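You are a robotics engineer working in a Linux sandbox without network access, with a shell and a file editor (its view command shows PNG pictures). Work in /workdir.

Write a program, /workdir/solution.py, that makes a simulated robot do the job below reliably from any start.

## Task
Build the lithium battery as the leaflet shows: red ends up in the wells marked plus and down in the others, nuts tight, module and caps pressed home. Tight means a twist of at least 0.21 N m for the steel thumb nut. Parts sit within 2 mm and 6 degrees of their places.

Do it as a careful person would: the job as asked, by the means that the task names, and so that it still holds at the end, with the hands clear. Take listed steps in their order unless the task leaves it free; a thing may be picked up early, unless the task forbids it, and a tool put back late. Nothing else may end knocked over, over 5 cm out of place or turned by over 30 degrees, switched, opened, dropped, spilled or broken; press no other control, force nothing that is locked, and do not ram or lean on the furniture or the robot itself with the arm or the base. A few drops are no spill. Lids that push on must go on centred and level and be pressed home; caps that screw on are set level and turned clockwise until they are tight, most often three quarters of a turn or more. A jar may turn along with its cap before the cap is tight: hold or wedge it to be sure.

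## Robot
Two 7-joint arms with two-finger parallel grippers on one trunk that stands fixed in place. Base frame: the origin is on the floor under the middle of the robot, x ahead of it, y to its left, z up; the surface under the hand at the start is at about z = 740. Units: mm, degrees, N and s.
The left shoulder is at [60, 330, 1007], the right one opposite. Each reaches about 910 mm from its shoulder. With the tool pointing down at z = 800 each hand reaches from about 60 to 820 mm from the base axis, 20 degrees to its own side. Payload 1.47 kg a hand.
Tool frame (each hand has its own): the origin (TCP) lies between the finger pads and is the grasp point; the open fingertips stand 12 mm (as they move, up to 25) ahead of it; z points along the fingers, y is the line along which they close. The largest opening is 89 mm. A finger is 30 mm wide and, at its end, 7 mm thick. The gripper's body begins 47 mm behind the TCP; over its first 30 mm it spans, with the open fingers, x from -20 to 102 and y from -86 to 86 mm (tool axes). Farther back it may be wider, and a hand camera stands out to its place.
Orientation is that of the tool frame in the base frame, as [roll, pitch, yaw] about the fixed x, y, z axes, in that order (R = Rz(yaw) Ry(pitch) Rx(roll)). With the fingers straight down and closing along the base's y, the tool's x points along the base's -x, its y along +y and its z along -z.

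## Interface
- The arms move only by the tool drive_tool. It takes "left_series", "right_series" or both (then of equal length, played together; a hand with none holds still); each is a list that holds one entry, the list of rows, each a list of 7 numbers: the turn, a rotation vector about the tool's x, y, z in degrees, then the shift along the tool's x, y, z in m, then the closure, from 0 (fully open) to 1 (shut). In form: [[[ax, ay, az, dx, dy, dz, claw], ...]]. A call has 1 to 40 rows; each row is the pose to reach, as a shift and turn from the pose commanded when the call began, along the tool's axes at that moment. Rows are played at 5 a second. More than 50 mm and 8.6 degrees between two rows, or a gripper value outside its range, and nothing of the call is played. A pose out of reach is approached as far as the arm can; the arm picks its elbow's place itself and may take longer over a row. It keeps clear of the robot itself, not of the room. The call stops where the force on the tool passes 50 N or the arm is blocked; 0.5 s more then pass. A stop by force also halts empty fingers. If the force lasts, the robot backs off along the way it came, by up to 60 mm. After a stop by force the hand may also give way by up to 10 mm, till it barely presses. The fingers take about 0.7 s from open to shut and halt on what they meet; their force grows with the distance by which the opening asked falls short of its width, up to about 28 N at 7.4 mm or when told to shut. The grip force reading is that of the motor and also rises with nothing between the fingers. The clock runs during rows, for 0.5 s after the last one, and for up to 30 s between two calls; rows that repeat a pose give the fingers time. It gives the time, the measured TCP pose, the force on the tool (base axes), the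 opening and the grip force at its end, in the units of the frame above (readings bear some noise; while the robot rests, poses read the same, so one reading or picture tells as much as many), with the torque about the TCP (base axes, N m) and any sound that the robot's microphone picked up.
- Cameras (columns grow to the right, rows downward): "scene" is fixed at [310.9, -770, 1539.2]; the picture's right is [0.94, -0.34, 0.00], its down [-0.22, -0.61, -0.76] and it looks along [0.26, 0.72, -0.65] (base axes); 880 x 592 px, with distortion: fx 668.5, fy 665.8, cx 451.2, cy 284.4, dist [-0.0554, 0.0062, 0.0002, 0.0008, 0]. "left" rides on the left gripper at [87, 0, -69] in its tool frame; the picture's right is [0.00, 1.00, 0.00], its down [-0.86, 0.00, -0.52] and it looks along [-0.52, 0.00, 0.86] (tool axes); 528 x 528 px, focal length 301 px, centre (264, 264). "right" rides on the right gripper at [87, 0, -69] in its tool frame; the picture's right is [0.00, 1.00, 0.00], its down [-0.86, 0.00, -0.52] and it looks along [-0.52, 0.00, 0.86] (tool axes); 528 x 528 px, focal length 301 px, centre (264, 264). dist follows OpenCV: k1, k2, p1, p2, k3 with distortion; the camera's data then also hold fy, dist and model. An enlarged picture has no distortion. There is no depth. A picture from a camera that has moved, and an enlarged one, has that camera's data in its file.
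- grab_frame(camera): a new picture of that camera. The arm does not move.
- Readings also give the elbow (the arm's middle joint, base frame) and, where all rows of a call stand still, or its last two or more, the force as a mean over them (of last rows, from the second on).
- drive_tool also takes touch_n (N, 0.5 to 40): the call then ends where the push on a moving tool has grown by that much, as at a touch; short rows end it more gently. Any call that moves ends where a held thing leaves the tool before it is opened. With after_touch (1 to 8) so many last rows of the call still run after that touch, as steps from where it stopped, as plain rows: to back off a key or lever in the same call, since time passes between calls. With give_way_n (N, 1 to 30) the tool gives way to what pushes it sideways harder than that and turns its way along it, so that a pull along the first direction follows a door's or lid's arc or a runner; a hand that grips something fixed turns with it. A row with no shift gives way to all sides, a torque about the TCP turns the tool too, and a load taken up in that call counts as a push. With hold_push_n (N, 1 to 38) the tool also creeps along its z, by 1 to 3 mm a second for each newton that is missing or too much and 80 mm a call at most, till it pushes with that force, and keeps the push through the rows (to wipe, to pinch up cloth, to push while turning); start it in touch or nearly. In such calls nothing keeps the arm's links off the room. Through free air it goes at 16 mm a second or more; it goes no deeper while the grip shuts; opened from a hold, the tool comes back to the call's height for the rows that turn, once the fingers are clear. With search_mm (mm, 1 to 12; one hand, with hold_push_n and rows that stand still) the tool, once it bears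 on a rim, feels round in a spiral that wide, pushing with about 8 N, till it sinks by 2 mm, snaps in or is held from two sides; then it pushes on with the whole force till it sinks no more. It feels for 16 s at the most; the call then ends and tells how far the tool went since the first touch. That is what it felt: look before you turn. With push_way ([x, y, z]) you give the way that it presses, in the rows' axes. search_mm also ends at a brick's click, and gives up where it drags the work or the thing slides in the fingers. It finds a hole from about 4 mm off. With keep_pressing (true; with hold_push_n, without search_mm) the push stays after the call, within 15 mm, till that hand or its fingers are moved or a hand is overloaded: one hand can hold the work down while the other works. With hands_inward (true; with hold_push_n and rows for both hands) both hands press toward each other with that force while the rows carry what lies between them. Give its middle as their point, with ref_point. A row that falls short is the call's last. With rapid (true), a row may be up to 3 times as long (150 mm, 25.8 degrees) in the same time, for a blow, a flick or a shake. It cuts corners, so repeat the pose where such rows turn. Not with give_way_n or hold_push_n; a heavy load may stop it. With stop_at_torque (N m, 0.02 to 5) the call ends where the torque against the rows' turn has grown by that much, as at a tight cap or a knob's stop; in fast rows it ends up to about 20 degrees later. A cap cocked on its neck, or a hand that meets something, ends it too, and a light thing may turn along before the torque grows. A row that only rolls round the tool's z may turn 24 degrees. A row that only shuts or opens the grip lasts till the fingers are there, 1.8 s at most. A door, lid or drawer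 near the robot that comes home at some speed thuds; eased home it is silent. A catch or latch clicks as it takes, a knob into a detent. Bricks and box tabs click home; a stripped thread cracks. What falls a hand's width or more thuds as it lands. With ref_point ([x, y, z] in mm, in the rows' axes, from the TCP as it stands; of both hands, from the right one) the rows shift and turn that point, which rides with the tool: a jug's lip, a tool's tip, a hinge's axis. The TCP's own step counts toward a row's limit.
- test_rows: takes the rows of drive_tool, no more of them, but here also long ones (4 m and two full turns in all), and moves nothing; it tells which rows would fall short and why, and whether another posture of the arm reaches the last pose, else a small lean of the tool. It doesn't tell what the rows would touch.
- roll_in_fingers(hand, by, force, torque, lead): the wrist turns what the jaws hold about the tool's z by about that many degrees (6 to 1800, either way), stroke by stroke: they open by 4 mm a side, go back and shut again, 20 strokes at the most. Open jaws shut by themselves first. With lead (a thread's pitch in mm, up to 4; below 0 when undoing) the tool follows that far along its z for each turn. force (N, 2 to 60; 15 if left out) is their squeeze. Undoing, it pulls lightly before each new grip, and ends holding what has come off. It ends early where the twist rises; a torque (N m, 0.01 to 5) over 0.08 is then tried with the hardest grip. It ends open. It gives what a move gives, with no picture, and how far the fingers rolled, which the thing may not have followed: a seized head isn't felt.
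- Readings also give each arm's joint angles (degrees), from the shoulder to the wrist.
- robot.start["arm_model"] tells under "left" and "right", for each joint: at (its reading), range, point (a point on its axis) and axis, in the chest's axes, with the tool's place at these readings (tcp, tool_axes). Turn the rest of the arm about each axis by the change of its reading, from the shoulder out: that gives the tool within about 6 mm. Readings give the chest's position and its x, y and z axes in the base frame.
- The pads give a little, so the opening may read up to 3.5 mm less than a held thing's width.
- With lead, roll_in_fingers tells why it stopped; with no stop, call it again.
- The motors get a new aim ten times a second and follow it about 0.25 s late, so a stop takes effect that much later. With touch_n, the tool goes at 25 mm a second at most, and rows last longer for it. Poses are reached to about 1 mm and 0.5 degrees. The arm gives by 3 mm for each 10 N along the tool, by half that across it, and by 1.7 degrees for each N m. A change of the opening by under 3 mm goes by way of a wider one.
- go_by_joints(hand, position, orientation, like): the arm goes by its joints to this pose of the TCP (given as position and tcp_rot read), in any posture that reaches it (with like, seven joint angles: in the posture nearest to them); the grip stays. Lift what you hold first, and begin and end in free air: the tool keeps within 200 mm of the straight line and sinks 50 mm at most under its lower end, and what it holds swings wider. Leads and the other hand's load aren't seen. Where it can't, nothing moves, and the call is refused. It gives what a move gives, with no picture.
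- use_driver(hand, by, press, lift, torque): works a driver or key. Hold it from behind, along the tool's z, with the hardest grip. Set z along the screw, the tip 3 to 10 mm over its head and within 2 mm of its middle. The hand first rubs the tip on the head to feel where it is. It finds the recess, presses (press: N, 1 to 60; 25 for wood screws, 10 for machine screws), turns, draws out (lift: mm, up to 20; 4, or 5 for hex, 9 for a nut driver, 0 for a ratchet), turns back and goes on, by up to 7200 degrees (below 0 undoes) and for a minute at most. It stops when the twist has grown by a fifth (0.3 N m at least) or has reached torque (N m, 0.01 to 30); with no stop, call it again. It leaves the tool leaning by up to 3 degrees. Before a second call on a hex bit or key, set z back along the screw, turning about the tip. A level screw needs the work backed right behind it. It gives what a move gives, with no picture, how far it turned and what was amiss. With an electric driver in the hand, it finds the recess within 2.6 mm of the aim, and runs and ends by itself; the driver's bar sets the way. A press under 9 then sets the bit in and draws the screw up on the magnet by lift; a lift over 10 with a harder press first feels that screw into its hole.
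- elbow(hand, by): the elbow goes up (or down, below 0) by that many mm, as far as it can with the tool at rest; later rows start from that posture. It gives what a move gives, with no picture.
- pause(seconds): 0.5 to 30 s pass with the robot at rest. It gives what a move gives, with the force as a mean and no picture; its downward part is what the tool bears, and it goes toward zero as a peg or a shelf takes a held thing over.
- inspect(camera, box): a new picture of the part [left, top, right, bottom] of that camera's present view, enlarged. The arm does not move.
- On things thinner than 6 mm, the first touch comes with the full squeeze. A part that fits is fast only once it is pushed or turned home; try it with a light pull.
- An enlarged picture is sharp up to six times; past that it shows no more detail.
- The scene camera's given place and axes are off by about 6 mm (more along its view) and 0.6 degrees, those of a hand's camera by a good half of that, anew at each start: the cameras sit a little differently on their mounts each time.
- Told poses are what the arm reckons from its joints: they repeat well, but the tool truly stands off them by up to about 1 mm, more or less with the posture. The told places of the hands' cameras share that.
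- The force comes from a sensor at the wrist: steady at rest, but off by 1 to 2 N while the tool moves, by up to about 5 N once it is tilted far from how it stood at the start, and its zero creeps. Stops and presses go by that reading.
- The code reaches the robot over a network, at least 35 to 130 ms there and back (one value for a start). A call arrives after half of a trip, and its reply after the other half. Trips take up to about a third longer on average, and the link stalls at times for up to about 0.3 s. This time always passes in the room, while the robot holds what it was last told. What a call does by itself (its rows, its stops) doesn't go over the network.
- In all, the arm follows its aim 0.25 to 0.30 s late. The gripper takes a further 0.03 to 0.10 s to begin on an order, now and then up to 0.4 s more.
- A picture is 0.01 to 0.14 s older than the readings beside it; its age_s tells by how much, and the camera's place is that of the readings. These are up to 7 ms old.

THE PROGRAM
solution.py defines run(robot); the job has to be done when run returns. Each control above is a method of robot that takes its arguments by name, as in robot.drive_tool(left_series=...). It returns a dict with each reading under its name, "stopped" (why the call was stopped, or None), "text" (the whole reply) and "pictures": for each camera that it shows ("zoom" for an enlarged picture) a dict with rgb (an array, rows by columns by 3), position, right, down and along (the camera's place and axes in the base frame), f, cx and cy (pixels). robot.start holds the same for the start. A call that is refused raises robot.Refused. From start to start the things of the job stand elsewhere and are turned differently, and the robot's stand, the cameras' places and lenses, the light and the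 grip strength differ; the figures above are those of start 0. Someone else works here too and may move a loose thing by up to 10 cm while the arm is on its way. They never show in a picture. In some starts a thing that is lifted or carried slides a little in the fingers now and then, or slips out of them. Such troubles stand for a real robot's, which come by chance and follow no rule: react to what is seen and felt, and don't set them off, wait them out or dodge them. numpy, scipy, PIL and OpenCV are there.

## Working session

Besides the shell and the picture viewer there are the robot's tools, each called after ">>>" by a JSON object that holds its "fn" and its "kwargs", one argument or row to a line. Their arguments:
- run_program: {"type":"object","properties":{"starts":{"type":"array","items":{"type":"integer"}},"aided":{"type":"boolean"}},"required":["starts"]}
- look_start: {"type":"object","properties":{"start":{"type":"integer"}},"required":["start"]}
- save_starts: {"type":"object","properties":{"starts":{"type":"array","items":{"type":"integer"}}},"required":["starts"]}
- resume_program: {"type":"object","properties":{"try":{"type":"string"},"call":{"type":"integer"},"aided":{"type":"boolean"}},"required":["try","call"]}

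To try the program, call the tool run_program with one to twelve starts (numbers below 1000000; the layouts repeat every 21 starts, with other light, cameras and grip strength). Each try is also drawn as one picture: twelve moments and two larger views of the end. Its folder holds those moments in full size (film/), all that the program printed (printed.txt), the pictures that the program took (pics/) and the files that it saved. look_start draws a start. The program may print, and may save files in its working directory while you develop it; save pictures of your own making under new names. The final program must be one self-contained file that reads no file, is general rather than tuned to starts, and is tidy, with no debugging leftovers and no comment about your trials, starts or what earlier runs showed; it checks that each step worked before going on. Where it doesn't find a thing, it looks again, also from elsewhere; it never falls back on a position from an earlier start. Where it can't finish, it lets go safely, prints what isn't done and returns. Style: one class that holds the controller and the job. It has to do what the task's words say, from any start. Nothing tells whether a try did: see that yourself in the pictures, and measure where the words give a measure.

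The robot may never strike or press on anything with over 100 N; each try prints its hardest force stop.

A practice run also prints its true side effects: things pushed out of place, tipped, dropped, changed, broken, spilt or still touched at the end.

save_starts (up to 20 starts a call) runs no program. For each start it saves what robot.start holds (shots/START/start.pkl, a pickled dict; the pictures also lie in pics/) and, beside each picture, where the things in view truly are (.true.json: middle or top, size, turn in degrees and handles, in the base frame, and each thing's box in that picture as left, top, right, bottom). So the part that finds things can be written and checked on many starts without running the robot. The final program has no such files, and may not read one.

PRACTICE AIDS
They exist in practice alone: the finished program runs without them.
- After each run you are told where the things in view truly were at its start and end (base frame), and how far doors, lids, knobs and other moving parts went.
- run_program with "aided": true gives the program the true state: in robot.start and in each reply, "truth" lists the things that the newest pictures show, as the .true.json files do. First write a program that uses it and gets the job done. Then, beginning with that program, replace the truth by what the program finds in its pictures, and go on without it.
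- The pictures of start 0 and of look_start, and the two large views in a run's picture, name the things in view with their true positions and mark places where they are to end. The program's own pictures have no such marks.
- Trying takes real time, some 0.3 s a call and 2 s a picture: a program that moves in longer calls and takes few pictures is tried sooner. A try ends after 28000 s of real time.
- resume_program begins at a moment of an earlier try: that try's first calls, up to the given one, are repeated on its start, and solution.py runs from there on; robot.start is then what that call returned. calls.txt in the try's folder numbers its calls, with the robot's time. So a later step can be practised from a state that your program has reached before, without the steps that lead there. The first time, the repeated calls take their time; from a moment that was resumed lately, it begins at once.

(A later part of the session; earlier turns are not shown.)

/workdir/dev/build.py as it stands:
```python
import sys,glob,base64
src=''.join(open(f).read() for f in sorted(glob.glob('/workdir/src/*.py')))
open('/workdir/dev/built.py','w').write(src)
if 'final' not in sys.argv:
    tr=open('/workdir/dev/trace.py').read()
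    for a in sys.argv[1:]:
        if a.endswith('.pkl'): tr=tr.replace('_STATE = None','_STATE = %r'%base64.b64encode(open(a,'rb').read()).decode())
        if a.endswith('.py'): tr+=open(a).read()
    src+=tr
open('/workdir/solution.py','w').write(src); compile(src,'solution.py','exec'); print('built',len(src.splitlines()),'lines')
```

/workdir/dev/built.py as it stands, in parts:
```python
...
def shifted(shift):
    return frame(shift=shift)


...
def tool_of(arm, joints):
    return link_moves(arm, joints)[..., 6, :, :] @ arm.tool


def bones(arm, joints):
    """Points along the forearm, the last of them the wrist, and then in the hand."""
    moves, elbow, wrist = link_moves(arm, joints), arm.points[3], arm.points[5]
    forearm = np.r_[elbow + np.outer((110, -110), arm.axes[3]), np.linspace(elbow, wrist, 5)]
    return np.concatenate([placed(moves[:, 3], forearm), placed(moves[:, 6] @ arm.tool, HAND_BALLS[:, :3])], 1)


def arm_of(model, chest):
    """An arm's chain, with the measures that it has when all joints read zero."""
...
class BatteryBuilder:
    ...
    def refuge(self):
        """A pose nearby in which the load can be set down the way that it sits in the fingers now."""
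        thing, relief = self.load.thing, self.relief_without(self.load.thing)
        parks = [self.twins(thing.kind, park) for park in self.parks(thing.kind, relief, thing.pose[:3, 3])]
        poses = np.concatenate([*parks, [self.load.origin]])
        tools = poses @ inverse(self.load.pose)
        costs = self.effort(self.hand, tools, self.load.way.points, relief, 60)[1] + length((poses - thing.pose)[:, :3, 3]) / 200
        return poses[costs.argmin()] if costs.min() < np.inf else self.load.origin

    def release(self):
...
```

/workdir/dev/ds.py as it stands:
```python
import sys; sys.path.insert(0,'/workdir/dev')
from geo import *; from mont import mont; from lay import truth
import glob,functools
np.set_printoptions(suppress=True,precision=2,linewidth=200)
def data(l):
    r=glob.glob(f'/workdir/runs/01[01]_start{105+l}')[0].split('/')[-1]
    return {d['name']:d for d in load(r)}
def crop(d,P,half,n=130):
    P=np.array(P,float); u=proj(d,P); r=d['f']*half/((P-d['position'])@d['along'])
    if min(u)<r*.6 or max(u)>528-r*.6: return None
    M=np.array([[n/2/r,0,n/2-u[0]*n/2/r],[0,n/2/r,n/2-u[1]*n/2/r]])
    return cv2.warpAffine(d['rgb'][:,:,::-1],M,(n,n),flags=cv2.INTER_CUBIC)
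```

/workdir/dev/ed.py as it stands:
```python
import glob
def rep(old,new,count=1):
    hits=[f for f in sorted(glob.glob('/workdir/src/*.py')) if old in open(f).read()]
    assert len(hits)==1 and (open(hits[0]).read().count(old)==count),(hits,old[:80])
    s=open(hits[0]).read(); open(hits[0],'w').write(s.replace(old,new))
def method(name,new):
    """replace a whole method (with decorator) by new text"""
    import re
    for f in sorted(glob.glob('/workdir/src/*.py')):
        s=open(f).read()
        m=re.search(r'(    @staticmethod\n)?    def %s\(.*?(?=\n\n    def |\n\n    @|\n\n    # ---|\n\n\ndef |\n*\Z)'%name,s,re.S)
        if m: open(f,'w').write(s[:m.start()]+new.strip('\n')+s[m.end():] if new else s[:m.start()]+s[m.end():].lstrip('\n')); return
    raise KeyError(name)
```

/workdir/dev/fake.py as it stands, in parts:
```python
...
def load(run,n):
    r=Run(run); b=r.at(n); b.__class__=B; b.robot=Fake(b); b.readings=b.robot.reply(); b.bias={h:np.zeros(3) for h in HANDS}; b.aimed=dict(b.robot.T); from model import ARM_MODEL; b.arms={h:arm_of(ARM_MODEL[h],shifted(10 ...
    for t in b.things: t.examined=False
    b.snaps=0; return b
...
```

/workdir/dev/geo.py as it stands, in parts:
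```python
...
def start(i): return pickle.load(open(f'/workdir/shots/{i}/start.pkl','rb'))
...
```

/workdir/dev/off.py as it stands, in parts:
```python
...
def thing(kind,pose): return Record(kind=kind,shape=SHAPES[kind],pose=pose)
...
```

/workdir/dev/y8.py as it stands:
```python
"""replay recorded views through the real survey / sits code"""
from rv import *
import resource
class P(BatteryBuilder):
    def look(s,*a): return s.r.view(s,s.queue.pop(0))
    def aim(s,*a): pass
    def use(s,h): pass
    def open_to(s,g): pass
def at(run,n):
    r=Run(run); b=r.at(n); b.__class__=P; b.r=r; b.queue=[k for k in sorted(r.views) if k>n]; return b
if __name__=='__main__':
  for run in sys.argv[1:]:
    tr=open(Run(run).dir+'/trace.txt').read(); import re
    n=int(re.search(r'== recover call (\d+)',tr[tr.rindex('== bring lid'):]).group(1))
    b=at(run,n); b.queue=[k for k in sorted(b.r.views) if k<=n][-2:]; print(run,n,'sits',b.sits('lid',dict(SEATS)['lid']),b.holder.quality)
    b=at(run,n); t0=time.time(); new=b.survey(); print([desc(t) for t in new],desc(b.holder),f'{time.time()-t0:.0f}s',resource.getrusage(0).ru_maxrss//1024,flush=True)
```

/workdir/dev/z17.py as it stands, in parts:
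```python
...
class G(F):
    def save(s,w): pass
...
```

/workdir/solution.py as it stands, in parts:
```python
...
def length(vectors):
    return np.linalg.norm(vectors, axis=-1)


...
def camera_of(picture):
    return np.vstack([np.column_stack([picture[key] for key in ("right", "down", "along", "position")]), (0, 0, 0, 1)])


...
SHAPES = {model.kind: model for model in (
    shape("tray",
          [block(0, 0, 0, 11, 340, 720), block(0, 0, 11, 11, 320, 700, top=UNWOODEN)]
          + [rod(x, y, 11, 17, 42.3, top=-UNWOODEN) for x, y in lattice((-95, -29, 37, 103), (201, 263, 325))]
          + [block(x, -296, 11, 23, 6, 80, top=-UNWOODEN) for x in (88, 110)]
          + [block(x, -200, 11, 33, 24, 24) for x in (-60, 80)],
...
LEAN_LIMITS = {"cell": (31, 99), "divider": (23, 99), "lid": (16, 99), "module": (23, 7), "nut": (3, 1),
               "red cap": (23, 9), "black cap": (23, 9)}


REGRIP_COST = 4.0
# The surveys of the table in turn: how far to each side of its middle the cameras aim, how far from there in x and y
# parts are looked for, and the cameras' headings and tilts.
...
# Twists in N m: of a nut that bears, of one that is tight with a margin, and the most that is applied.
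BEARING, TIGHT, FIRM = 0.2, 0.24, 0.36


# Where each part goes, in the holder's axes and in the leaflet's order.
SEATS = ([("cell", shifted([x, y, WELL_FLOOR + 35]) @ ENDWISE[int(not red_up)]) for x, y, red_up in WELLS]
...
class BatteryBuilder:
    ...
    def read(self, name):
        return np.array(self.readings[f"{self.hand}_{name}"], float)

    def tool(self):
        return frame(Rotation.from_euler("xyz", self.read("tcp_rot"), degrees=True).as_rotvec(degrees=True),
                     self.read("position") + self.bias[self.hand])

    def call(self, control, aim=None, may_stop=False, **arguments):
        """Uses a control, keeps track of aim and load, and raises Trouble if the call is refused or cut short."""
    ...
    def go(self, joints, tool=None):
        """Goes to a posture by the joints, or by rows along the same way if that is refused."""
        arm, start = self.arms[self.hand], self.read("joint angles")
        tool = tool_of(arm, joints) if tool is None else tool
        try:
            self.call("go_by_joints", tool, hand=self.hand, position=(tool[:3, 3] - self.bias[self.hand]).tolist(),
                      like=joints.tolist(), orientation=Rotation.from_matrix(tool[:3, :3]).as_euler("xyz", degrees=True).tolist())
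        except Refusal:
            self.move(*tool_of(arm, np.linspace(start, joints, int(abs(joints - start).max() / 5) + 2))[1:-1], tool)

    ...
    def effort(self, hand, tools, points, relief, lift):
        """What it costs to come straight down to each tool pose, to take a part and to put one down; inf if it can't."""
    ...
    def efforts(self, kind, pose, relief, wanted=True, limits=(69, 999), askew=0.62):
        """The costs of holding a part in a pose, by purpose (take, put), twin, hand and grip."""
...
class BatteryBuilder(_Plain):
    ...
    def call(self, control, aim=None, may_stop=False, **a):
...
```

```bash
cd /workdir && cat src/c_sight.py src/d_find.py
```

```text
    # ------------------------------------------------------------ sight

    def make_view(self, picture, hand, tool, gap):
        """A picture in log RGB with its camera's pose; the hand's own pixels are blanked."""
        view = Record(hand=hand, tool=tool, told=camera_of(picture), f=float(picture["f"]), centre=np.float32([picture["cx"], picture["cy"]]) - 0.5,
                      image=np.log(cv2.GaussianBlur(picture["rgb"].astype(np.float32), (0, 0), 0.8) + 10))
        solids = np.r_[finger_solids(gap), hand_solids(gap)[:7]] + [0, 0, 0, 1, 1, 1, 0]
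        return self.blanked(view, [placed(tool, skin([solid], 8)) for solid in solids])

    def blanked(self, view, clouds):
        """The view without the pixels that clouds of points span."""
        blank, back = np.zeros(view.image.shape[:2], np.uint8), inverse(self.camera(view))
        for points in clouds:
            points = placed(back, points)
            pixels = np.clip(self.pixels(view, points[points[:, 2] > 10]), -3e4, 3e4)
            if len(pixels):
                cv2.fillConvexPoly(blank, cv2.convexHull(pixels.astype(np.int32)), 1)
        return varied(view, image=np.where(blank[..., None], np.float32(np.nan), view.image))

    def camera(self, view):
        return view.told @ self.mount[view.hand]

    @staticmethod
    def pixels(view, points):
        return points[..., :2] * (view.f / np.maximum(points[..., 2:], 1e-3)) + view.centre

    def colours(self, view, points):
        """The picture's log RGB at points in the camera's axes; nan where it shows nothing."""
        pixels = self.pixels(view, points.reshape(-1, 3)).astype(np.float32)
        padded = np.resize(np.clip(pixels, -9, 9999), (len(pixels) // 1024 + 1, 1024, 2))
        values = cv2.remap(view.image, padded, None, cv2.INTER_LINEAR, borderValue=(np.nan,) * 3)
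        return values.reshape(-1, 3)[:len(pixels)].reshape(points.shape)

    def hidden(self, view, points, things):
        """Which points lie behind the things."""
        eye, covered = self.camera(view)[:3, 3], np.zeros(len(points), bool)
        for thing in things:
            back = inverse(thing.pose)
            covered |= (entry(thing.shape.solids, placed(back, eye), spun(back, points - eye), 0.95) < 1).any(0)
        return covered

    @staticmethod
    def outline(samples, eyes, slack=0):
        """For eyes in a shape's axes: which samples show or nearly so, where, and their outward directions."""
        point, tangent, normal, behind = (samples[:, i:i + 3] for i in (0, 3, 6, 9))
        sight = eyes[..., None, :] - point
        shows = ((sight * normal).sum(-1) >= -slack) & ((sight * behind).sum(-1) <= slack)
        outward = np.cross(tangent, sight)
        outward /= length(outward)[..., None] + 1e-9
        return shows, point + outward * samples[:, 15:], outward

    @staticmethod
    def contrast(step, colour):
        """How well steps in relative brightness per channel go with the colours of their edges."""
        along = np.einsum("...i,...i", step, np.float32(colour))
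        if colour.any(-1).all():
            return along
        return np.where(colour.any(-1), along, 1.5 * np.sqrt(np.einsum("...i,...i", step, step)))

    def evidence(self, model, turns, spots, views, reach):
        """How well the outline stands out for each spot and turn, comparing points `reach` inside and outside it."""
        samples = model.samples[np.linspace(0, len(model.samples) - 1, min(len(model.samples), 160)).astype(int)]
        (total, count), tiles = np.zeros((2, len(spots), len(turns))), (spots[:, :2] // 80) @ [1, 1000]
        bulk = model.solids[:4]
        for view in views:
            self.stay_in_touch()
            back = inverse(self.camera(view))
            centres, local = placed(back, spots).astype(np.float32), back @ turns
            local[:, :3, 3] -= back[:3, 3]
            aside = abs(self.pixels(view, centres) - len(view.image) / 2).max(1)
            inside = aside < len(view.image) / 2 + view.f * model.size / abs(centres[:, 2])
            groups = [np.flatnonzero(inside & (tiles == tile)) for tile in np.unique(tiles[inside])]
            for batch in (part for group in groups for part in np.array_split(group, len(group) * len(turns) // 15000 + 1)):
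                eyes = inverse(shifted(centres[batch].mean(0)) @ local)[:, :3, 3]
                shows, points, outward = self.outline(samples, eyes)
                eyes = eyes[np.nonzero(shows)[0]]
                shows[shows] = (entry(bulk, eyes, points[shows] - eyes, 0.95) > 1).all(0)
                rows, columns = np.nonzero(shows)
                points, outward = placed(local, points)[shows], spun(local, outward)[shows]
                inner, outer = (self.colours(view, centres[batch, None] + np.float32(points + side * outward))
                                for side in (-reach, reach))
                gain = np.clip(self.contrast(inner - outer, samples[columns, 12:15]), 0, 1)
                per_turn = csr_matrix(np.eye(len(turns), dtype=np.float32))[rows]
                total[batch] += np.nan_to_num(gain) @ per_turn
                count[batch] += np.float32(np.isfinite(gain)) @ per_turn
        return total / (count + 0.4 * len(samples))

    def match_edges(self, thing, view, reach, visible):
        """Looks across the outline for the picture's edges: points, directions, offsets, strengths, pixel sizes."""
        camera = self.camera(view)
        shows, points, outward = self.outline(thing.shape.samples, placed(inverse(thing.pose), camera[:3, 3]))
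        shows &= visible
        points, outward = placed(thing.pose, points[shows]), spun(thing.pose, outward[shows])
        local, across = placed(inverse(camera), points), spun(inverse(camera), outward)
        pixel = abs(local[:, 2]) / view.f
        stride = np.maximum(reach / 10, 0.4 * pixel)[:, None]
        steps = np.arange(-13, 14)
        profile = np.exp(self.colours(view, local[:, None] + (stride * steps)[..., None] * across[:, None]))
        seen = np.isfinite(profile[:, 9:18]).all((1, 2))
        profile, stride = profile[seen], stride[seen]
        change = (profile[:, :-4] - profile[:, 4:]) / np.nanmean(profile, 1, keepdims=True)
        strength = np.nan_to_num(self.contrast(change, thing.shape.samples[shows][seen][:, None, 12:15]))
        before, at, after = strength[:, :-2], strength[:, 1:-1], strength[:, 2:]
        peaks = np.where((at >= before) & (at >= after), np.clip(at, 0, 0.8) / (1 + (steps[3:-3] / 8) ** 2), 0)
        pick = np.arange(len(peaks)), peaks.argmax(1)
        between = (before - after)[pick] / np.minimum(2 * (before - 2 * at + after)[pick], -1e-6)
        offset = (steps[3:-3][pick[1]] + np.clip(between, -0.5, 0.5)) * stride[:, 0]
        return points[seen], outward[seen], offset, np.clip((peaks[pick] - 0.05) / 0.15, 0, 1), pixel[seen]

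    def unhidden(self, thing, view, others):
        eye = placed(inverse(thing.pose), self.camera(view)[:3, 3])
        shows, points, _ = self.outline(thing.shape.samples, eye, 8)
        points = placed(thing.pose, points)
        shows &= np.isfinite(self.colours(view, placed(inverse(self.camera(view)), points))[:, 0])
        if shows.any():
            near = [t for t in others if t is not thing
                    and length(t.pose[:2, 3] - thing.pose[:2, 3]) < t.shape.size + thing.shape.size + 100]
            shows[shows] = ~self.hidden(view, points[shows], near + [thing])
        return shows

    def fit(self, things, views, reach, doubt=(20, 20, 20, 20, 20, 20), axes=np.eye(4), hand=None):
        """Draws the things' outlines onto the pictures' edges, and with `hand` corrects that camera's mount too.

        `doubt` says how far each pose may be off: shifts and turns about the given axes.
        Each thing gets its `quality` (the share of its outline found), `seen` and `merit`.
        """
        self.stay_in_touch()
        starts, size = [thing.pose for thing in things], 6 * len(things) + 6
        stiffness = np.kron(np.eye(2), axes[:3, :3]) @ np.diag(np.array(doubt, float) ** -2) @ np.kron(np.eye(2), axes[:3, :3].T)
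        reaches = [reach, reach] + list(np.geomspace(reach, 0.8, int(1.5 * np.log2(reach)) + 2)[1:])
        for turn, reach in enumerate(reaches + [0.8]):
            if turn in (0, len(reaches) - 1):
                visible = [[self.unhidden(thing, view, self.things) for view in views] for thing in things]
            rows, found = [np.zeros((0, size + 3))], [[np.zeros(0)] for _ in things]
            for i, thing in enumerate(things):
                for view, mask in zip(views, visible[i]):
                    if not mask.any():
                        continue
                    points, outward, offset, strength, pixel = self.match_edges(thing, view, reach, mask)
                    row = np.zeros((len(points), size + 3))
                    row[:, 6 * i:6 * i + 6] = np.c_[outward, np.radians(np.cross(points - thing.pose[:3, 3], outward))]
                    if view.hand == hand:
                        back = inverse(self.camera(view))
                        across = spun(back, outward)
                        row[:, -9:-3] = -np.c_[across, np.radians(np.cross(placed(back, points), across))]
                    row[:, -3:] = np.c_[offset, strength, np.hypot(0.6 * pixel, 0.15)]
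                    rows.append(row)
                    found[i].append(strength * (abs(offset) < 0.45 + 1.2 * pixel))
            if turn == len(reaches):
                break
            rows = np.vstack(rows)
            slope, (offset, strength, noise) = rows[:, :-3], rows[:, -3:].T
            prior, pull = np.eye(size) * 1e-2, np.zeros(size)
            for i, (thing, start) in enumerate(zip(things, starts)):
                part = slice(6 * i, 6 * i + 6)
                prior[part, part] = 10 * stiffness
                pull[part] = 10 * stiffness @ np.r_[start[:3, 3] - thing.pose[:3, 3], turn_of(start @ inverse(thing.pose))]
            step, noise = np.zeros(size), np.maximum(noise, reach / 5)
            for _ in range(5):
                weight = strength / (noise ** 2 + (offset - slope @ step) ** 2)
                step = np.linalg.solve(slope.T * weight @ slope + prior, slope.T @ (weight * offset) + pull)
            for thing, move in zip(things, step.reshape(-1, 6)):
                thing.pose = shifted(move[:3]) @ about(thing.pose, move[3:], thing.pose[:3, 3])
            if hand:
                self.mount[hand] = self.mount[hand] @ frame(step[-3:], step[-6:-3])
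        for thing, hits in zip(things, map(np.concatenate, found)):
            thing.seen, thing.quality = len(hits), hits.sum() / max(len(hits), 1)
            thing.merit = thing.seen * thing.quality ** 4

    def floor(self, points):
        """The height of the bare table or tray under points."""
        board, on_tray = SHAPES["tray"].solids[0], np.ones(points.shape[:-1], bool)
        for tray in self.of_kind("tray"):
            on_tray = (abs(placed(inverse(tray.pose), points)[..., :2]) < board[3:5]).all(-1)
        return TABLE + 2 * board[5] * on_tray

    def of_kind(self, kind):
        return [thing for thing in self.things if thing.kind == kind]

    def forget(self, thing):
        self.things = [other for other in self.things if other is not thing]

    def stands_out(self, model, spots, view):
        """How much more of the model's cue colour each spot shows than its surroundings."""
        self.stay_in_touch()
        around, back = turned(Z, np.arange(0, 360, 45))[:, :3, 0], inverse(self.camera(view))
        probes = np.r_[[0 * Z], around[::2] * model.step, around * 1.25 * model.size]
        points, strength = placed(back, spots), np.zeros(len(spots))
        inside = np.flatnonzero(np.isfinite(self.colours(view, points)[:, 0]))
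        for batch in np.array_split(inside, len(inside) // 20000 + 1):
            values = self.colours(view, points[batch, None] + spun(back, probes))
            steps = self.contrast(values[:, :5, None] - values[:, None, 5:], model.cue)
            strength[batch] = np.nan_to_num(np.sort(steps, -1)[..., 2]).max(-1)
        return strength

    def patch(self, model, views):
        """The level pose whose y runs along the points that show a model's cue colour from several places."""
        spots = lattice(*map(np.arange, (self.brink, self.walls[1] - 1300, TABLE), (*self.walls, CRUISE), (6, 6, 6)))
        votes = np.zeros(len(spots))
        for last, view in zip([None, *views], views):
            if not last or length((view.tool - last.tool)[:3, 3]) > 1:
                colours = self.colours(view, placed(inverse(self.camera(view)), spots)) - np.nanmedian(view.image, (0, 1))
                votes += np.nan_to_num(np.interp(colours @ model.cue, (0.4, 0.45), (-0.5, 1)))
        spots = spots[votes >= min(2, np.partition(votes, -20)[-20])]
        spots = spots[np.argsort(length(spots - np.median(spots, 0)))[:len(spots) * 19 // 20]]
        x, y = np.linalg.eigh(np.cov(spots[:, :2].T))[1][:, 0]
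        return frame(np.degrees(np.arctan2(y, x)) * Z, spots.mean(0))

    def spots(self, model, centre, radius, home):
        """The places near a point where a thing may rest on the floor or, if it has fallen, have its middle."""
        spots = lattice(*[c + np.arange(-r, r + 1, model.step) for c, r in zip(centre, np.resize(radius, 2))], [0.0])
        spots = spots[(spots[:, 0] > self.brink + 5) & (spots[:, :2] < self.walls + 5).all(1)]
        if model.haunt:
            spots = spots[(abs(placed(inverse(home), spots))[:, :2] < model.haunt).all(1)]
        floor = self.floor(spots) if model.kind not in ("tray", "leaflet") else np.full(len(spots), TABLE)
        relief = relief_of([thing for thing in self.things if not (model.fallen and thing.kind == "leaflet")])
        if not model.fallen:
            return (spots + np.outer(floor, Z))[(under(relief, spots, 6) < floor + 12.5) | (model.cue is None)]
        supports = np.array([under(relief, spots, int(share * model.size)) for share in (0.065, 0.3, 0.6, 1)])
        heights, levels = -spun(model.rests, model.hull)[..., 2].min(1), np.arange(TABLE, CRUISE + 20, model.step)
        above = levels - supports[..., None]
        held = ((above > heights.min() - model.step / 2) & (above < heights.max() + model.step / 2)).any(0)
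        spot, level = np.nonzero(held & (above[0] > -model.step) & (supports[-1] > floor + 2)[:, None])
        return spots[spot] + np.outer(levels[level], Z)

    def candidates(self, model, views, centre, radius):
        """Spots and turns in which a thing may rest, how well each pair explains the views, and each spot's promise."""
        known = [(thing.kind, placed(thing.pose, corners)) for thing in self.things for corners in thing.shape.corners
                 if not (model.fallen and thing.kind in BASES)]
        known = [points for name, points in known if name != "tray" or points[:, 2].max() > TRAY_TOP + 8]
        views = [self.blanked(view, known) for view in views]
        home = np.eye(4) if not model.haunt else self.holder.pose if model.cue is None else self.patch(model, views)
        spots, turns = self.spots(model, centre, radius, home), home @ model.rests
        turns[:, :2, 3], cues = 0, np.ones(len(spots))
        turns[:, 2, 3] = 0 if model.fallen else -spun(turns, model.hull)[..., 2].min(1)
        if model.cue is not None and len(spots):
            alike = [placed(self.holder.pose @ seat, model.hull) for kind, seat in self.seated if kind == model.kind]
            cues = [self.stands_out(model, spots + turns[:, 2, 3].mean() * Z, self.blanked(view, alike)) for view in views]
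            cues = np.sort(cues, 0)[-2:].sum(0)
            best = np.argsort(-cues)[:min(200000 // len(turns), (cues > 0.3).sum())]
            spots, cues = spots[best], cues[best]
        scores = self.evidence(model, turns, spots, views, 0.7 * model.step)
        return spots, turns, scores, scores.max(1) * np.sqrt(np.clip(cues, 1, 6))

    def trials(self, model, views, count, spots, turns, scores, promise):
        """The best fit in each of the most promising places."""
        trials, axes = [], turns[:, :3, [2] if model.rotary else [0, 2]].swapaxes(1, 2)
        for tries in range(14 + 2 * count):
            enough = tries > (1 if model.size > 100 else 2 + 2 * count) and sum(t.quality > 0.7 for t in trials) >= count
            if enough or promise.max(initial=0) < 0.1:
                break
            near = np.flatnonzero(length(spots - spots[promise.argmax()]) < 0.5 * model.size + 2 * model.step)
            local, least, rivals = scores[near], 0.6 * scores[near].max(), []
            scores[near], promise[near] = 0, 0
            while len(rivals) < (6 if count < 3 else 3) and local.max() > least:
                spot, turn = np.unravel_index(local.argmax(), local.shape)
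                rivals.append(self.polish(model, shifted(spots[near[spot]]) @ turns[turn], views))
                same_place = length((spots[near] - spots[near[spot]]) * (1, 1, 3)) < 30
                local[np.ix_(same_place, angle_between(axes, axes[turn]).max(1) < min(9 * model.step, 32))] = 0
            trials += sorted(filter(self.possible, rivals), key=lambda thing: thing.merit)[-1:]
        return trials

    def search(self, models, views, centre, radius, count=1):
        """Up to `count` further things like one of the models that the views show within `radius` of a point."""
        found, trials = [], []
        for model in models:
            trials += self.trials(model, views, count, *self.candidates(model, views, centre, radius))
        for trial in trials:
            trial.merit *= 0.4 ** sum(length(trial.pose[:3, 3] - place) < 15 for place in self.mistaken)
        for trial in sorted(trials, key=lambda trial: -trial.merit):
            if len(found) < count and not any(self.overlap(trial, thing) for thing in found):
                found.append(trial)
        return found

    def models(self, kind):
        """The ways to look for a thing: once the work has begun, a part may also have fallen anyhow."""
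        if self.surveys > 1 and kind in FALLEN:
            return [SHAPES[kind], FALLEN[kind]] + [TOPPLED] * (kind == "divider")
        return [SHAPES[kind]]

    def polish(self, model, pose, views):
        """Refines a rough pose on its rest, or off it where that fits clearly better."""
        spots = pose[:3, 3] + lattice(*[np.linspace(-0.6, 0.6, 5) * model.step] * 2, [0])
        turns = turned(Z, np.linspace(-1, 1, 7) * np.degrees(1.2 * model.step / model.size)) @ shifted(-pose[:3, 3]) @ pose
        scores = self.evidence(model, turns, spots, views, 0.4 * model.step)
        spot, turn = np.unravel_index(scores.argmax(), scores.shape)
        thing = Record(kind=model.kind, shape=model, pose=shifted(spots[spot]) @ turns[turn], examined=False)
        self.fit([thing], views, *((model.step, LOOSE) if model.fallen else (0.6 * model.step, RESTING)))
        if model.kind == "divider" and 0.4 < thing.quality < 0.85:
            slid = [varied(thing, pose=thing.pose @ shifted(slide * Y)) for slide in (-30, -20, -10, 10, 20, 30)]
            for trial in slid:
                self.fit([trial], views, 6, LOOSE if model.fallen else RESTING)
            thing = max([thing, *slid], key=lambda trial: trial.merit)
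        if model.kind in FALLEN and 0.25 < thing.quality < 0.85:
            leaning = varied(thing)
            self.fit([leaning], views, model.step, LOOSE)
            if leaning.quality > max(thing.quality + 0.12, 0.6):
                return leaning
        return thing

    def possible(self, thing):
        return (thing.quality > 0.45 and thing.seen > 12 and thing.pose[0, 3] > self.brink
                and not any(self.overlap(thing, other) for other in self.things))

    @staticmethod
    def overlap(thing, other):
        """Whether a good part of a thing lies inside another; the thin lid is given some room below it."""
        points = placed(inverse(other.pose) @ raised(thing.pose, 5 * (thing.kind == "lid")), thing.shape.core)
        solids = other.shape.solids[:1 if other.kind == "tray" else None, None]
        offsets = abs(points - solids[..., :3]) / solids[..., 3:6]
        inside = (offsets < 1).all(-1) & (length(offsets[..., :2]) * solids[..., 6] < 1)
        return inside.any(0).mean() > 0.12
```

```bash
cd /workdir && cat src/e_look.py
```

```text
    def follow(self, thing, views, reach=4, doubt=RESTING, axes=np.eye(4), least=0.5):
        """Refits a thing where it was.  True if it is there, False if not, None if the views show too little of it."""
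        before = thing.pose
        self.fit([thing], views, reach, doubt, axes)
        if thing.seen < 16 or thing.quality < least:
            thing.pose = before
        return None if thing.seen < 16 else bool(thing.quality >= least)

    def expect(self, thing, views, least):
        if self.follow(thing, views, least=least) is False:
            self.forget(thing)
            raise Trouble(f"the {thing.kind} is not where it was")

    # ------------------------------------------------------------ looking around

    def look(self, centre=None, radius=None):
        """A view from the working hand's camera, enlarged to a ball around a point if one is given."""
        if not self.settled:
            self.call("pause", seconds=0.5)
        eye = self.eye[self.hand]
        middle, half = np.full(2, eye.half), eye.half
        if centre is not None:
            local = placed(inverse(self.tool() @ eye.pose @ self.mount[self.hand]), centre)
            half = int(np.clip(eye.f * radius / local[2], eye.half / 6, eye.half))
            middle = np.clip(middle + local[:2] * eye.f / local[2], half, 2 * eye.half - half).round()
        box = np.r_[middle - half, middle + half].astype(int).tolist()
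        picture = self.call("inspect", camera=self.hand, box=box)["pictures"]["zoom"]
        return self.make_view(picture, self.hand, self.tool(), float(self.read("finger_gap")))

    def look_at(self, thing, margin=30):
        return self.look(thing.pose[:3, 3], thing.shape.size + margin)

    def bearing(self, point):
        """The heading in which the arm stretches out toward a point."""
        return np.degrees(np.arctan2(*(point - self.arms[self.hand].points[1])[1::-1]))

    def aim(self, target, distance, heading, tilt, thing=None):
        """Points the camera at a target from a free and unhidden place, near to a wished heading and tilt.

        The heading counts from the way that the arm stretches out.
        """
        arm, eye, relief = self.arms[self.hand], self.eye[self.hand].pose, self.relief_without(thing)
        choices = lattice(np.arange(-120, 121, 15), np.arange(-15, 61, 7.5))
        tools = tool_at(target, self.bearing(target) + choices[:, 0], choices[:, 1]) @ shifted(-placed(eye, distance * Z))
        joints = postures(arm, tools)
        tools, choices, joints = (values[np.isfinite(joints[:, 0])] for values in (tools, choices, joints))
        sight = np.linspace(target, (tools @ eye)[:, :3, 3], 40)[3:]
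        free = ((clearance(relief_of(self.things), tools, self.outside(), 20) > 25)
                & (self.room(self.hand, joints, relief) > 10) & (self.spacing(self.hand, joints) > 10))
        if not free.any():
            raise Trouble(f"the {self.hand} camera cannot be aimed at {target.round()}")
        cost = length((choices - (heading, tilt)) / (30, 15)) + 4 * (under(relief, sight, 8) > sight[..., 2]).any(0)
        self.travel(tools[free][cost[free].argmin()])

    def use_nearer(self, point):
        if length((point - self.arms[self.hand].points[1])[:2]) > 560:
            self.use(min(HANDS, key=lambda hand: length(point - self.arms[hand].points[1])))

    def unfold(self):
        """Takes both arms out of their first postures, the left one away from the wall beside it."""
        self.hand = "right"
        self.go(postures(self.arms["right"], tool_at((450, -200, 1190), 0, 10)))
        self.hand = "left"
        self.go(self.read("joint angles") + (20, 0, 0, 0, 0, 0, 30))
        self.go(postures(self.arms["left"], tool_at((520, 200, 1100))))
        self.go(self.arms["left"].rest)

    def find_station(self):
        """Finds the holder and its lid, and calibrates the cameras on them."""
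        self.hand, views = "right", []
        for place in ((450, -200, 1190), (560, -60, 1150), (400, 0, 1150), (600, -250, 1150)):
            if views:
                self.travel(tool_at(place, 0, 10))
            views.append(self.look())
            self.things = []
            for holder in self.search([SHAPES["holder"]], views, (590, -10), 200):
                self.things = [holder]
                self.things += self.search([SHAPES["lid"]], views, placed(holder.pose, -160 * X)[:2], 170)
            if len(self.things) == 2:
                break
        else:
            raise Trouble("the holder and its lid were not found")
        self.holder, lid = self.things
        self.walls, self.brink = self.holder.pose[:2, 3] + (415, 655), self.holder.pose[0, 3] - 285
        for hand in HANDS[::-1]:
            self.use(hand)
            views = []
            for thing, heading, tilt in ((lid, 90, 7), (lid, 0, 0), (self.holder, 0, 38), (lid, -90, 7)):
                self.aim(thing.pose[:3, 3] + 20 * Z, 330, heading, tilt, thing)
                views.append(self.look_at(thing, 60))
            for reach in (10, 4):
                for thing in self.things:
                    thing.pose = levelled(thing.pose, TRAY_TOP)
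                self.fit(self.things, views, reach, RESTING, hand=hand)
            self.align_readings(views)

    def align_readings(self, views):
        """Splits the offset between told camera and told tool into the camera's place and a bias of the readings."""
        slopes = np.vstack([np.c_[view.tool[:3, :3], X, Y] for view in views])
        offsets = np.concatenate([(view.told - view.tool)[:3, 3] for view in views])
        self.eye[self.hand].pose[:3, 3], self.bias[self.hand][:2] = np.split(np.linalg.lstsq(slopes, offsets)[0], [3])

    def survey(self):
        """Looks over the table, from other places each time, and returns the things that it newly finds."""
        aside, extent, wishes = SURVEYS[self.surveys % len(SURVEYS)]
        self.surveys += 1
        views, middle = [], self.holder.pose[:3, 3] - 55 * X
        for tray in self.of_kind("tray"):
            middle = tray.pose[:3, 3] + 20 * X
        for hand in (self.hand, OTHER[self.hand]):
            self.use(hand)
            self.open_to(WIDEST)
            centre = middle + np.sign(self.arms[hand].points[1, 1]) * aside * Y
            for heading, tilt in wishes:
                self.aim(centre + 90 * Z, 450, heading, tilt)
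                views += [self.look()] + [self.look(centre + offset, 140) for offset in lattice((-120, 120), (-120, 120), [0])]
        for thing in list(self.things):
            if thing is not self.holder and self.follow(thing, views) is False:
                self.forget(thing)
        known = list(self.things)
        for kind, count in self.to_come.items():
            offset, radius = {"tray": (-20, 130), "leaflet": (240, (90, 350))}.get(kind, (0, extent))
            if kind == "holder":
                self.attempt(partial(self.find_holder, views))
            elif len(self.of_kind(kind)) < count:
                self.things += self.search(self.models(kind), views, (middle + offset * X)[:2], radius,
                                           count - len(self.of_kind(kind)))
        return [thing for thing in self.things if all(thing is not other for other in known)]

    def find_parts(self):
        """Surveys the table till all parts are known, three times at most.  What turns up late is examined."""
        for _ in range(3):
            for thing in self.survey():
                if self.surveys > 1 and thing.kind in FALLEN:
                    self.attempt(partial(self.examine, thing))
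            if all(len(self.of_kind(kind)) == count for kind, count in self.to_come.items()):
                return
        if not self.of_kind("tray"):
            raise Trouble("the tray was not found")

    def find_holder(self, views):
        """Follows the holder with all that is built on it, and looks around for it if it has been moved."""
        self.holder.pose = levelled(self.holder.pose, TRAY_TOP)
        there = self.follow(self.holder, views)
        if there is False:
            self.forget(self.holder)
            found = self.search([self.holder.shape], views, self.holder.pose[:2, 3], 130)
            self.things.append(self.holder)
            if not found:
                raise Trouble("the holder is not where it was")
            self.holder.pose = found[0].pose
        return there is not None

    def examine(self, thing):
        """Finds out from close by how a small part lies."""
        place, views = thing.pose[:3, 3], []
        self.use_nearer(place)
        self.forget(thing)
        for wishes, least in ((((50, 0), (-50, 0)), 0.78), (((-110, 7), (0, 45), (110, 7)), 0.52)):
            for heading, tilt in wishes:
                self.aim(place, 250, heading, tilt)
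                views.append(self.look(place, thing.shape.size + 45))
            self.fit([thing], views, 4, LOOSE)
            models = self.models(thing.kind) + [refined(SHAPES[thing.kind])]
            rivals = [rival for model in models for rival in self.search([model], views, place[:2], 20)]
            for rival in sorted(rivals, key=lambda rival: rival.quality)[-1:]:
                if rival.quality > thing.quality - 0.12:
                    thing.pose, thing.quality, thing.seen = rival.pose, rival.quality, rival.seen
            if thing.quality > least and self.possible(thing):
                thing.examined = True
                return self.things.append(thing)
        self.mistaken.append(place)
        raise Trouble(f"the {thing.kind} is not where it was")
```

```bash
cd /workdir && ls runs/030_start203 | grep -v "^v\|^state"; grep -n -B14 -A3 "TROUBLE" runs/030_start203/trace.txt | cut -c1-230 | head -40; grep -h "PLAN\|plan" runs/030_start203/trace.txt | tail -14 | cut -c1-220; awk 'length>130' dev/built.py | cut -c1-170; python3 -m pyflakes dev/built.py 2>&1 | head
```

```text
calls.txt
film
film.png
fits.pkl
pics
printed.txt
solution.py
trace.txt
359-PLAN nut right final=False cost15.4 [ 395. -418.  755.]->[519. 368. 751.] lean 39/52 w27.2 grip[ 1.8 -0.  25.5] 4.5s
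360-  #446 t781 l go_by [ 500.4  346.1 1240.2] g69.6 F[ 0.2  0.  -0.7] Mz-0.01   
361-  #447 t782 r drive1 [ 499.7 -346.8 1240.4] g37.6 F[ 0.2 -0.2  0.5] Mz0.00   
362-  #448 t785 r go_by [ 389.7 -432.5  919.5] g37.6 F[ 0.1 -0.5  0.4] Mz-0.02   
363-    follow module True q1.00 n89 d[-1.6 -4.8 -0. ] r[0.  0.  0.4] at [ 450.8 -410.5  766. ] v[450, 451]
364-    follow nut True q0.90 n130 d[-0.6 -0.9 -0. ] r[ 0.   0.  -0.5] at [ 394.6 -419.1  754.7] v[450, 451]
365-  #452 t787 r drive3 [ 381.4 -433.4  813. ] g37.6 F[ 0.3 -0.1  1. ] Mz-0.01   
366-    follow nut True q0.79 n53 d[-0.3 -0.6 -0. ] r[0. 0. 0.] at [ 394.4 -419.6  754.7] v[454]
367-  #455 t791 r drive9 [ 389.8 -432.6  776. ] g37.6 F[ 0.4 -0.3  0.5] Mz0.01 {'touch_n': 4}  
368-  #456 t792 r drive1 [ 389.7 -432.6  775.9] g28.0 F[ 0.3 -0.1  0.6] Mz0.00   
369-    WAY n77 top29 mean14  0.4s
370-  #457 t797 r drive20 [ 505.  -295.3  808.9] g28.0 F[ 0.   0.  -0.2] Mz-0.04   
371-  #458 t802 r drive20 [607.5 -84.6 803.4] g28.0 F[ 0.6 -0.8 -0.1] Mz0.03   
372-  #459 t807 r drive20 [620.4 148.8 785.2] g28.0 F[ 0.5 -0.2  0.1] Mz-0.01   
373:  #460 drive_tool TROUBLE the right hand was stopped: stopped in row 19 (right hand): the arm was blocked; the commanded pose is now the measured one at [533. 335. 788.] :: the right forearm leant on something, up to 13 N | st
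374-!! RECOVER the right hand was stopped: stopped in row 19 (right hand): the arm was blocked; the commanded pose is now the measured one
375-== recover call 460 t811 done 26 MB378
376-  #461 t813 r drive4 [533.5 333.6 910.6] g28.0 F[ 0.1  0.6 -0.8] Mz-0.03   stops so far: 1
PLAN cell left final=True cost4.0 [315. 164. 786.]->[453. -97. 795.] lean 0/0 w32 grip[-10.   -0.   33.5] 1.5s
PLAN cell left final=True cost4.7 [279. 348. 775.]->[ 453. -137.  795.] lean 8/8 w32 grip[ 3.6 -0.  44.2] 0.6s
PLAN divider left final=True cost3.0 [ 421. -240.  784.]->[486. -37. 799.] lean 0/0 w2 grip[ 0.  -0.  37.4] 0.7s
PLAN lid left final=True cost0.8 [326. -37. 751.]->[486. -37. 822.] lean 0/0 w60 grip[ 0.   0.  35.8] 0.3s
PLAN nut right final=False cost15.4 [ 395. -418.  755.]->[519. 368. 751.] lean 39/52 w27.2 grip[ 1.8 -0.  25.5] 4.5s
PLAN nut left final=False cost17.1 [592. 401. 753.]->[535. 353. 753.] lean 0/0 w27.2 grip[-5.  -0.  18.8] 42.7s
PLAN nut right final=False cost11.4 [534. 353. 753.]->[ 582. -487.  751.] lean 52/38 w27.2 grip[-3.7 -0.  24.5] 6.4s
PLAN nut right final=True cost0.3 [ 581. -487.  751.]->[486. 100. 846.] lean 0/0 w27.2 grip[ 0.  -0.  20.8] 2.2s
PLAN nut right final=False cost20.7 [ 397. -420.  753.]->[ 522. -427.  753.] lean 27/22 w27.2 grip[ 6.4 -0.  23. ] 38.6s
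PLAN nut right final=False cost11.5 [ 520. -430.  753.]->[414. 413. 751.] lean 38/52 w27.2 grip[-5.2 -0.  25.5] 4.4s
PLAN nut left final=True cost0.6 [413. 415. 751.]->[ 485. -176.  847.] lean 0/0 w27.2 grip[ 0.  -0.  20.8] 1.4s
PLAN module right final=True cost2.1 [ 451. -410.  765.]->[486. -37. 857.] lean 31/0 w29.6 grip[-0.1 -0.  18.7] 0.4s
PLAN black cap right final=True cost0.4 [ 554. -339.  761.]->[453.  59. 846.] lean 0/0 w19.7 grip[ 0. -0. 22.] 1.6s
PLAN red cap right final=True cost0.2 [ 576. -215.  761.]->[ 453. -137.  847.] lean 0/0 w19.7 grip[ 0. -0. 22.] 1.3s
            costs.append((cost + 10 * (1 - np.minimum(hold, 1)) ** 2 + (side[:, 0] / 14) ** 2 - 0.2 * np.minimum(hold, 1.3))[good])
        view = Record(hand=hand, tool=tool, told=camera_of(picture), f=float(picture["f"]), centre=np.float32([picture["cx"], picture["cy"]]) - 0.5,
                tables = np.array([self.efforts(kind, park, relief, wanted, askew=0.2 if SHAPES[kind].rotary else 0.62).min(1) for park in parks])
python3.13: No module named pyflakes
```

```bash
cd /workdir/dev && cat > e53.py <<'EOF'
from ed import *
rep('''            costs.append((cost + 10 * (1 - np.minimum(hold, 1)) ** 2 + (side[:, 0] / 14) ** 2 - 0.2 * np.minimum(hold, 1.3))[good])
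''','''            weakness = 10 * (1 - np.minimum(hold, 1)) ** 2 - 0.2 * np.minimum(hold, 1.3)
            costs.append((cost + weakness + (side[:, 0] / 14) ** 2)[good])
''')
rep('''        view = Record(hand=hand, tool=tool, told=camera_of(picture), f=float(picture["f"]), centre=np.float32([picture["cx"], picture["cy"]]) - 0.5,
''','''        view = Record(hand=hand, tool=tool, told=camera_of(picture), f=float(picture["f"]),
                      centre=np.float32([picture["cx"], picture["cy"]]) - 0.5,
''')
rep('''                tables = np.array([self.efforts(kind, park, relief, wanted, askew=0.2 if SHAPES[kind].rotary else 0.62).min(1) for park in parks])
''','''                askew = 0.2 if SHAPES[kind].rotary else 0.62
                tables = np.array([self.efforts(kind, park, relief, wanted, askew=askew).min(1) for park in parks])
''')
rep('''        costs = self.effort(self.hand, tools, self.load.way.points, relief, 60)[1] + length((poses - thing.pose)[:, :3, 3]) / 200
''','''        costs = self.effort(self.hand, tools, self.load.way.points, relief, 60)[1]
        costs += length((poses - thing.pose)[:, :3, 3]) / 200
''')
rep('''            self.call("go_by_joints", tool, hand=self.hand, position=(tool[:3, 3] - self.bias[self.hand]).tolist(),
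                      like=joints.tolist(), orientation=Rotation.from_matrix(tool[:3, :3]).as_euler("xyz", degrees=True).tolist())
''','''            self.call("go_by_joints", tool, hand=self.hand, like=joints.tolist(),
                      position=(tool[:3, 3] - self.bias[self.hand]).tolist(),
                      orientation=Rotation.from_matrix(tool[:3, :3]).as_euler("xyz", degrees=True).tolist())
''')
rep('''                "red cap": (23, 9), "black cap": (23, 9)}


REGRIP_COST = 4.0
'''[1:],'''               "red cap": (23, 9), "black cap": (23, 9)}
REGRIP_COST = 4.0
''')
rep('''BEARING, TIGHT, FIRM = 0.2, 0.24, 0.36


''','''BEARING, TIGHT, FIRM = 0.2, 0.24, 0.36
''')
EOF
python3 e53.py; python3 -c "import off"; cd ..; python3 dev/build.py final; python3 - <<'EOF'
import ast,re,collections
s=open('/workdir/solution.py').read(); t=ast.parse(s)
names=collections.Counter(re.findall(r'[A-Za-z_][A-Za-z_0-9]*',s))
defs=[n.name for n in ast.walk(t) if isinstance(n,(ast.FunctionDef,ast.ClassDef))]
st=[n.id for n in ast.walk(t) if isinstance(n,ast.Name) and isinstance(n.ctx,ast.Store)]
print('once:',[d for d in set(defs+st) if names[d]==1])
for f in [n for n in ast.walk(t) if isinstance(n,ast.FunctionDef)]:
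    loads={n.id for n in ast.walk(f) if isinstance(n,ast.Name) and isinstance(n.ctx,ast.Load)}
    sto={n.id for n in ast.walk(f) if isinstance(n,ast.Name) and isinstance(n.ctx,ast.Store)}|{a.arg for a in f.args.args}
    u=sto-loads-{'_','self'}
    if u: print(f.name,u)
print(max(map(len,s.splitlines())), sum(len(l)>120 for l in s.splitlines()), 'open(' in s, 'trace' in s.lower())
EOF
cat dev/z27.py | head -30
```

```text
built 1907 lines
once: ['fit_module', 'fit_cell', '__init__', 'fit_divider', 'fit_cap', 'fit_nut', 'fit_lid']
129 25 False False
from y8 import *
import re
ims=[]
for run,ns in (('030_192',(358,359)),('030_190',(237,238)),('030_196',(99,100)),('030_197',(177,178)),('030_197',(395,396)),('030_190',(274,))):
    b=at(run,ns[0]); f=[f for f in b.r.follows if f[0]==list(ns) and f[1]=='cell'][0]; b.mount=f[4]; views=[b.r.view(b,n) for n in ns]; T=views[0].tool; b.hand=views[0].hand; b.tool=lambda:T
    tr=open(b.r.dir+'/trace.txt').read(); tr=tr[:tr.index(f'v{list(ns)}')]; pl=re.findall(r'PLAN cell.*',tr)[-1]; p=np.array(re.search(r'\[(.*?)\]',pl)[1].split(),float)
    t=min(b.of_kind('cell'),key=lambda t:length(t.pose[:3,3]-p)); o=t.pose; t.pose=f[2]; b.load=Record(thing=t,way=PINCHES['cell']['w70' in pl],pose=inverse(T)@f[2],origin=o,askew=False); before=b.load.pose; t0=time.time(); qs=[]
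    fit=b.fit
    def spy(th,*a,**k): fit(th,*a,**k); qs.append(th[0].quality)
    b.fit=spy
    try: b.check_load(views); s='ok'
    except Trouble as e: s=str(e)
    G=b.load.origin@inverse(b.load.pose)
    print(run,pl[5:],'\n   ',s,f'best {max(qs):.2f} swing {angle_between(before[:3,2],b.load.pose[:3,2]):.0f}',(b.load.pose-before)[:3,3].round(),'->',b.load.origin[:3,3].round(),b.load.origin[2,2].round(),f'lean {angle_between(G[:3,2],-Z):.0f} {time.time()-t0:.1f}s',flush=True)
    ims.append(show(b,views[-1],[t]))
sheet(ims,3,400)
```

```bash
cd /workdir && cp solution.py dev/final_031.py && sed -n 458,462p runs/030_start203/calls.txt | cut -c1-200 && cat > solution.py <<'EOF'
import numpy as np
from PIL import Image
def run(robot):
    def show(n, r):
        print(n, r['time_s'], r['right_position'], r['right_tcp_rot'], r['right_joint angles'], r['right_elbow'], r['right_finger_gap'], r['right_ft_force'], r.get('stopped'))
    show('start', robot.start); print(robot.start['left_joint angles'], robot.start['left_elbow'])
    Image.fromarray(robot.grab_frame(camera='scene')['pictures']['scene']['rgb']).save('before.png')
    r = robot.elbow(hand='right', by=300); show('elbow', r); print(r['text'][:300])
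    Image.fromarray(robot.grab_frame(camera='scene')['pictures']['scene']['rgb']).save('after.png')
    r = robot.elbow(hand='right', by=300); show('elbow', r); print(r['text'][:300])
EOF
```

```text
458 802.0 s drive_tool
459 806.8 s drive_tool
460 811.2 s drive_tool
461 812.7 s drive_tool
462 818.1 s drive_tool
```

>>> {"fn": "resume_program", "kwargs": {
  "try": "030_start203",
  "call": 460
}}

```text
start 203: the program ran to its end; ended at 814 s after 4 calls; force stops 0; side effects: cells nut1 is still touched; picture: runs/031_start203/film.png
truly, at the start (base frame, mm): lithium cell middle [279.0, 346.0, 775.0], turned 71.0 degrees; lithium cell middle [254.0, 272.0, 786.0], turned -94.0 degrees; lithium cell middle [315.0, 162.0, 786.0], turned 25.0 degrees; lithium cell middle [381.0, 286.0, 786.0], turned -166.0 degrees; lithium cell middle [608.0, 211.0, 775.0], turned -161.0 degrees; lithium cell middle [381.0, 162.0, 786.0], turned 51.0 degrees; lithium cell middle [485.0, 353.0, 775.0], turned 20.0 degrees; lithium cell middle [447.0, 224.0, 786.0], turned 44.0 degrees; lithium cell middle [447.0, 162.0, 786.0], turned -51.0 degrees; lithium cell middle [551.0, 284.0, 786.0], turned -21.0 degrees; lithium cell middle [513.0, 224.0, 786.0], turned -3.0 degrees; lithium cell middle [608.0, -17.0, 775.0], turned 142.0 degrees; cell divider middle [420.0, -239.0, 784.0], turned 0.0 degrees; contact lid middle [325.0, -39.0, 765.0], turned -90.0 degrees; steel thumb nut middle [591.0, -78.0, 753.0], turned -71.0 degrees; steel thumb nut middle [394.0, -417.0, 754.0], turned -179.0 degrees
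truly, at the end (base frame, mm): lithium cell middle [453.0, -140.0, 795.0], turned -8.0 degrees; lithium cell middle [452.0, -60.0, 795.0], turned 153.0 degrees; lithium cell middle [452.0, -100.0, 795.0], turned -84.0 degrees; lithium cell middle [453.0, 61.0, 795.0], turned -143.0 degrees; lithium cell middle [518.0, -20.0, 795.0], turned 99.0 degrees; lithium cell middle [452.0, -20.0, 795.0], turned -58.0 degrees; lithium cell middle [453.0, 21.0, 795.0], turned -111.0 degrees; lithium cell middle [518.0, -140.0, 795.0], turned -20.0 degrees; lithium cell middle [518.0, -60.0, 795.0], turned -93.0 degrees; lithium cell middle [519.0, -99.0, 795.0], turned -107.0 degrees; lithium cell middle [518.0, 20.0, 795.0], turned -97.0 degrees; lithium cell middle [518.0, 61.0, 795.0], turned 161.0 degrees; contact lid middle [485.0, -39.0, 836.0], turned -90.0 degrees; steel thumb nut middle [592.0, 398.0, 754.0], turned -49.0 degrees; steel thumb nut middle [533.0, 357.0, 772.0], turned 58.0 degrees; balancer module middle [450.0, -407.0, 761.0], turned -67.0 degrees
start 811.2 [531.4, 335.0, 788.1] [-176.4, -51.9, 84.6] [29.7, 73.0, 39.0, 62.2, 16.8, 16.8, -69.6] [296.9, -156.0, 1054.0] 28.0 [0.8, -0.6, -0.1] stopped in row 19 (right hand): the arm was blocked; the commanded pose is now the measured one
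[-0.8, 3.2, -1.1, 66.7, 0.1, 110.0, -1.8] [129.0, 332.1, 1297.0]
elbow 813.0 [532.6, 334.2, 788.2] [-176.4, -51.9, 84.7] [38.6, 68.6, 22.9, 59.6, 45.3, 22.0, -84.2] [273.9, -133.1, 1069.0] 28.0 [0.3, -0.1, -0.4] None
time_s: 813.0
left_position: [500.0, 344.5, 1240.1]
left_tcp_rot: [-180.0, -0.1, 0.1]
left_ft_force: [0.1, -0.1, -0.1]
left_moment: [0.02, 0.01, 0.0]
left_finger_gap: 69.6
left_finger_force: 0.0
left_joint angles: [-0.8, 3.2, -1.1, 66.7, 0.1, 110.0, -1.8]
left_elbow: [129.0, 332.1, 1297.0]
right_pos
elbow 814.4 [532.4, 334.2, 787.9] [-176.4, -51.9, 84.6] [38.6, 68.6, 22.9, 59.7, 45.2, 22.0, -84.2] [273.9, -133.1, 1069.0] 28.0 [0.3, -0.2, -0.2] None
time_s: 814.4
left_position: [500.0, 344.5, 1240.1]
left_tcp_rot: [-180.0, -0.1, 0.1]
left_ft_force: [0.1, 0.0, -0.2]
left_moment: [0.01, 0.01, 0.0]
left_finger_gap: 69.6
left_finger_force: 0.1
left_joint angles: [-0.8, 3.2, -1.1, 66.7, 0.1, 110.0, -1.8]
left_elbow: [129.0, 332.1, 1297.0]
right_posi
```

```bash
cd /workdir && ls -dt runs/* | head -2
```

```text
runs/031_start203
runs/030_start190
```

```bash
cd /workdir && python3 dev/build.py final && cmp solution.py dev/final_031.py && python3 - <<'EOF'
from PIL import Image
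a=Image.open('/workdir/runs/031_start203/before.png'); a.resize((1320,888),Image.LANCZOS).save('/workdir/view/a.png')
EOF
cd dev && python3 - <<'EOF'
from off import *
import pickle
np.set_printoptions(suppress=True,precision=0)
import glob
st=pickle.load(open(sorted(glob.glob('/workdir/shots/14/start.pkl')+glob.glob('/workdir/shots/*/start.pkl'),key=lambda p:'/14/' not in p)[0],'rb'))
chest=shifted(st['chest position']); chest[:3,:3]=np.transpose(st['chest axes'])
arm=arm_of(st['arm_model']['right'],chest)
for j in ([29.7,73,39,62.2,16.8,16.8,-69.6],[38.6,68.6,22.9,59.6,45.3,22,-84.2],[50,67,0,57,71,31,-92]):
    print(bones(arm,np.array([j],float))[0][:9].round(), tool_of(arm,np.array(j,float))[:3,3])
EOF
grep -m3 "leaflet\|holder" ../runs/030_start203/trace.txt | cut -c1-200; grep -m2 "search leaflet" ../runs/030_start203/trace.txt | cut -c1-200
```

```text
built 1907 lines
[[ 238.  -92. 1120.]
 [ 357. -221.  987.]
 [ 297. -157. 1054.]
 [ 337.  -86. 1021.]
 [ 377.  -15.  988.]
 [ 417.   56.  955.]
 [ 457.  127.  922.]
 [ 529.  154.  930.]
 [ 531.  233.  868.]] [532. 335. 788.]
[[ 199.  -63. 1109.]
 [ 350. -202. 1029.]
 [ 274. -133. 1069.]
 [ 319.  -65. 1036.]
 [ 364.    3. 1003.]
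 [ 409.   71.  970.]
 [ 454.  138.  937.]
 [ 530.  153.  930.]
 [ 532.  232.  868.]] [533. 334. 788.]
[[ 162.  -37. 1073.]
 [ 331. -178. 1073.]
 [ 247. -108. 1073.]
 [ 299.  -45. 1041.]
 [ 352.   18. 1010.]
 [ 404.   80.  978.]
 [ 457.  143.  946.]
 [ 533.  151.  931.]
 [ 535.  229.  869.]] [539. 331. 789.]
    search holder v[6] 1.0s: [488.3 -34.5 751. ] t0 q0.95 n594
mounts [ 4.9  3.8 -3.7] [-0.   0.1  0.2] [3.2 2.2 3. ] [0.1 0.2 0. ] holder [485.4 -36.4 750.9] [-0.   0.   0.1] bias {'left': array([0.21, 1.59, 0.  ]), 'right': array([ 0.75, -0.17,  0.  ])} [array(
    search leaflet v[34, 35, 36] 2.8s: [668.8 -19.1 741. ] t30 q0.77 n214
    search leaflet v[34, 35, 36] 2.8s: [668.8 -19.1 741. ] t30 q0.77 n214
```

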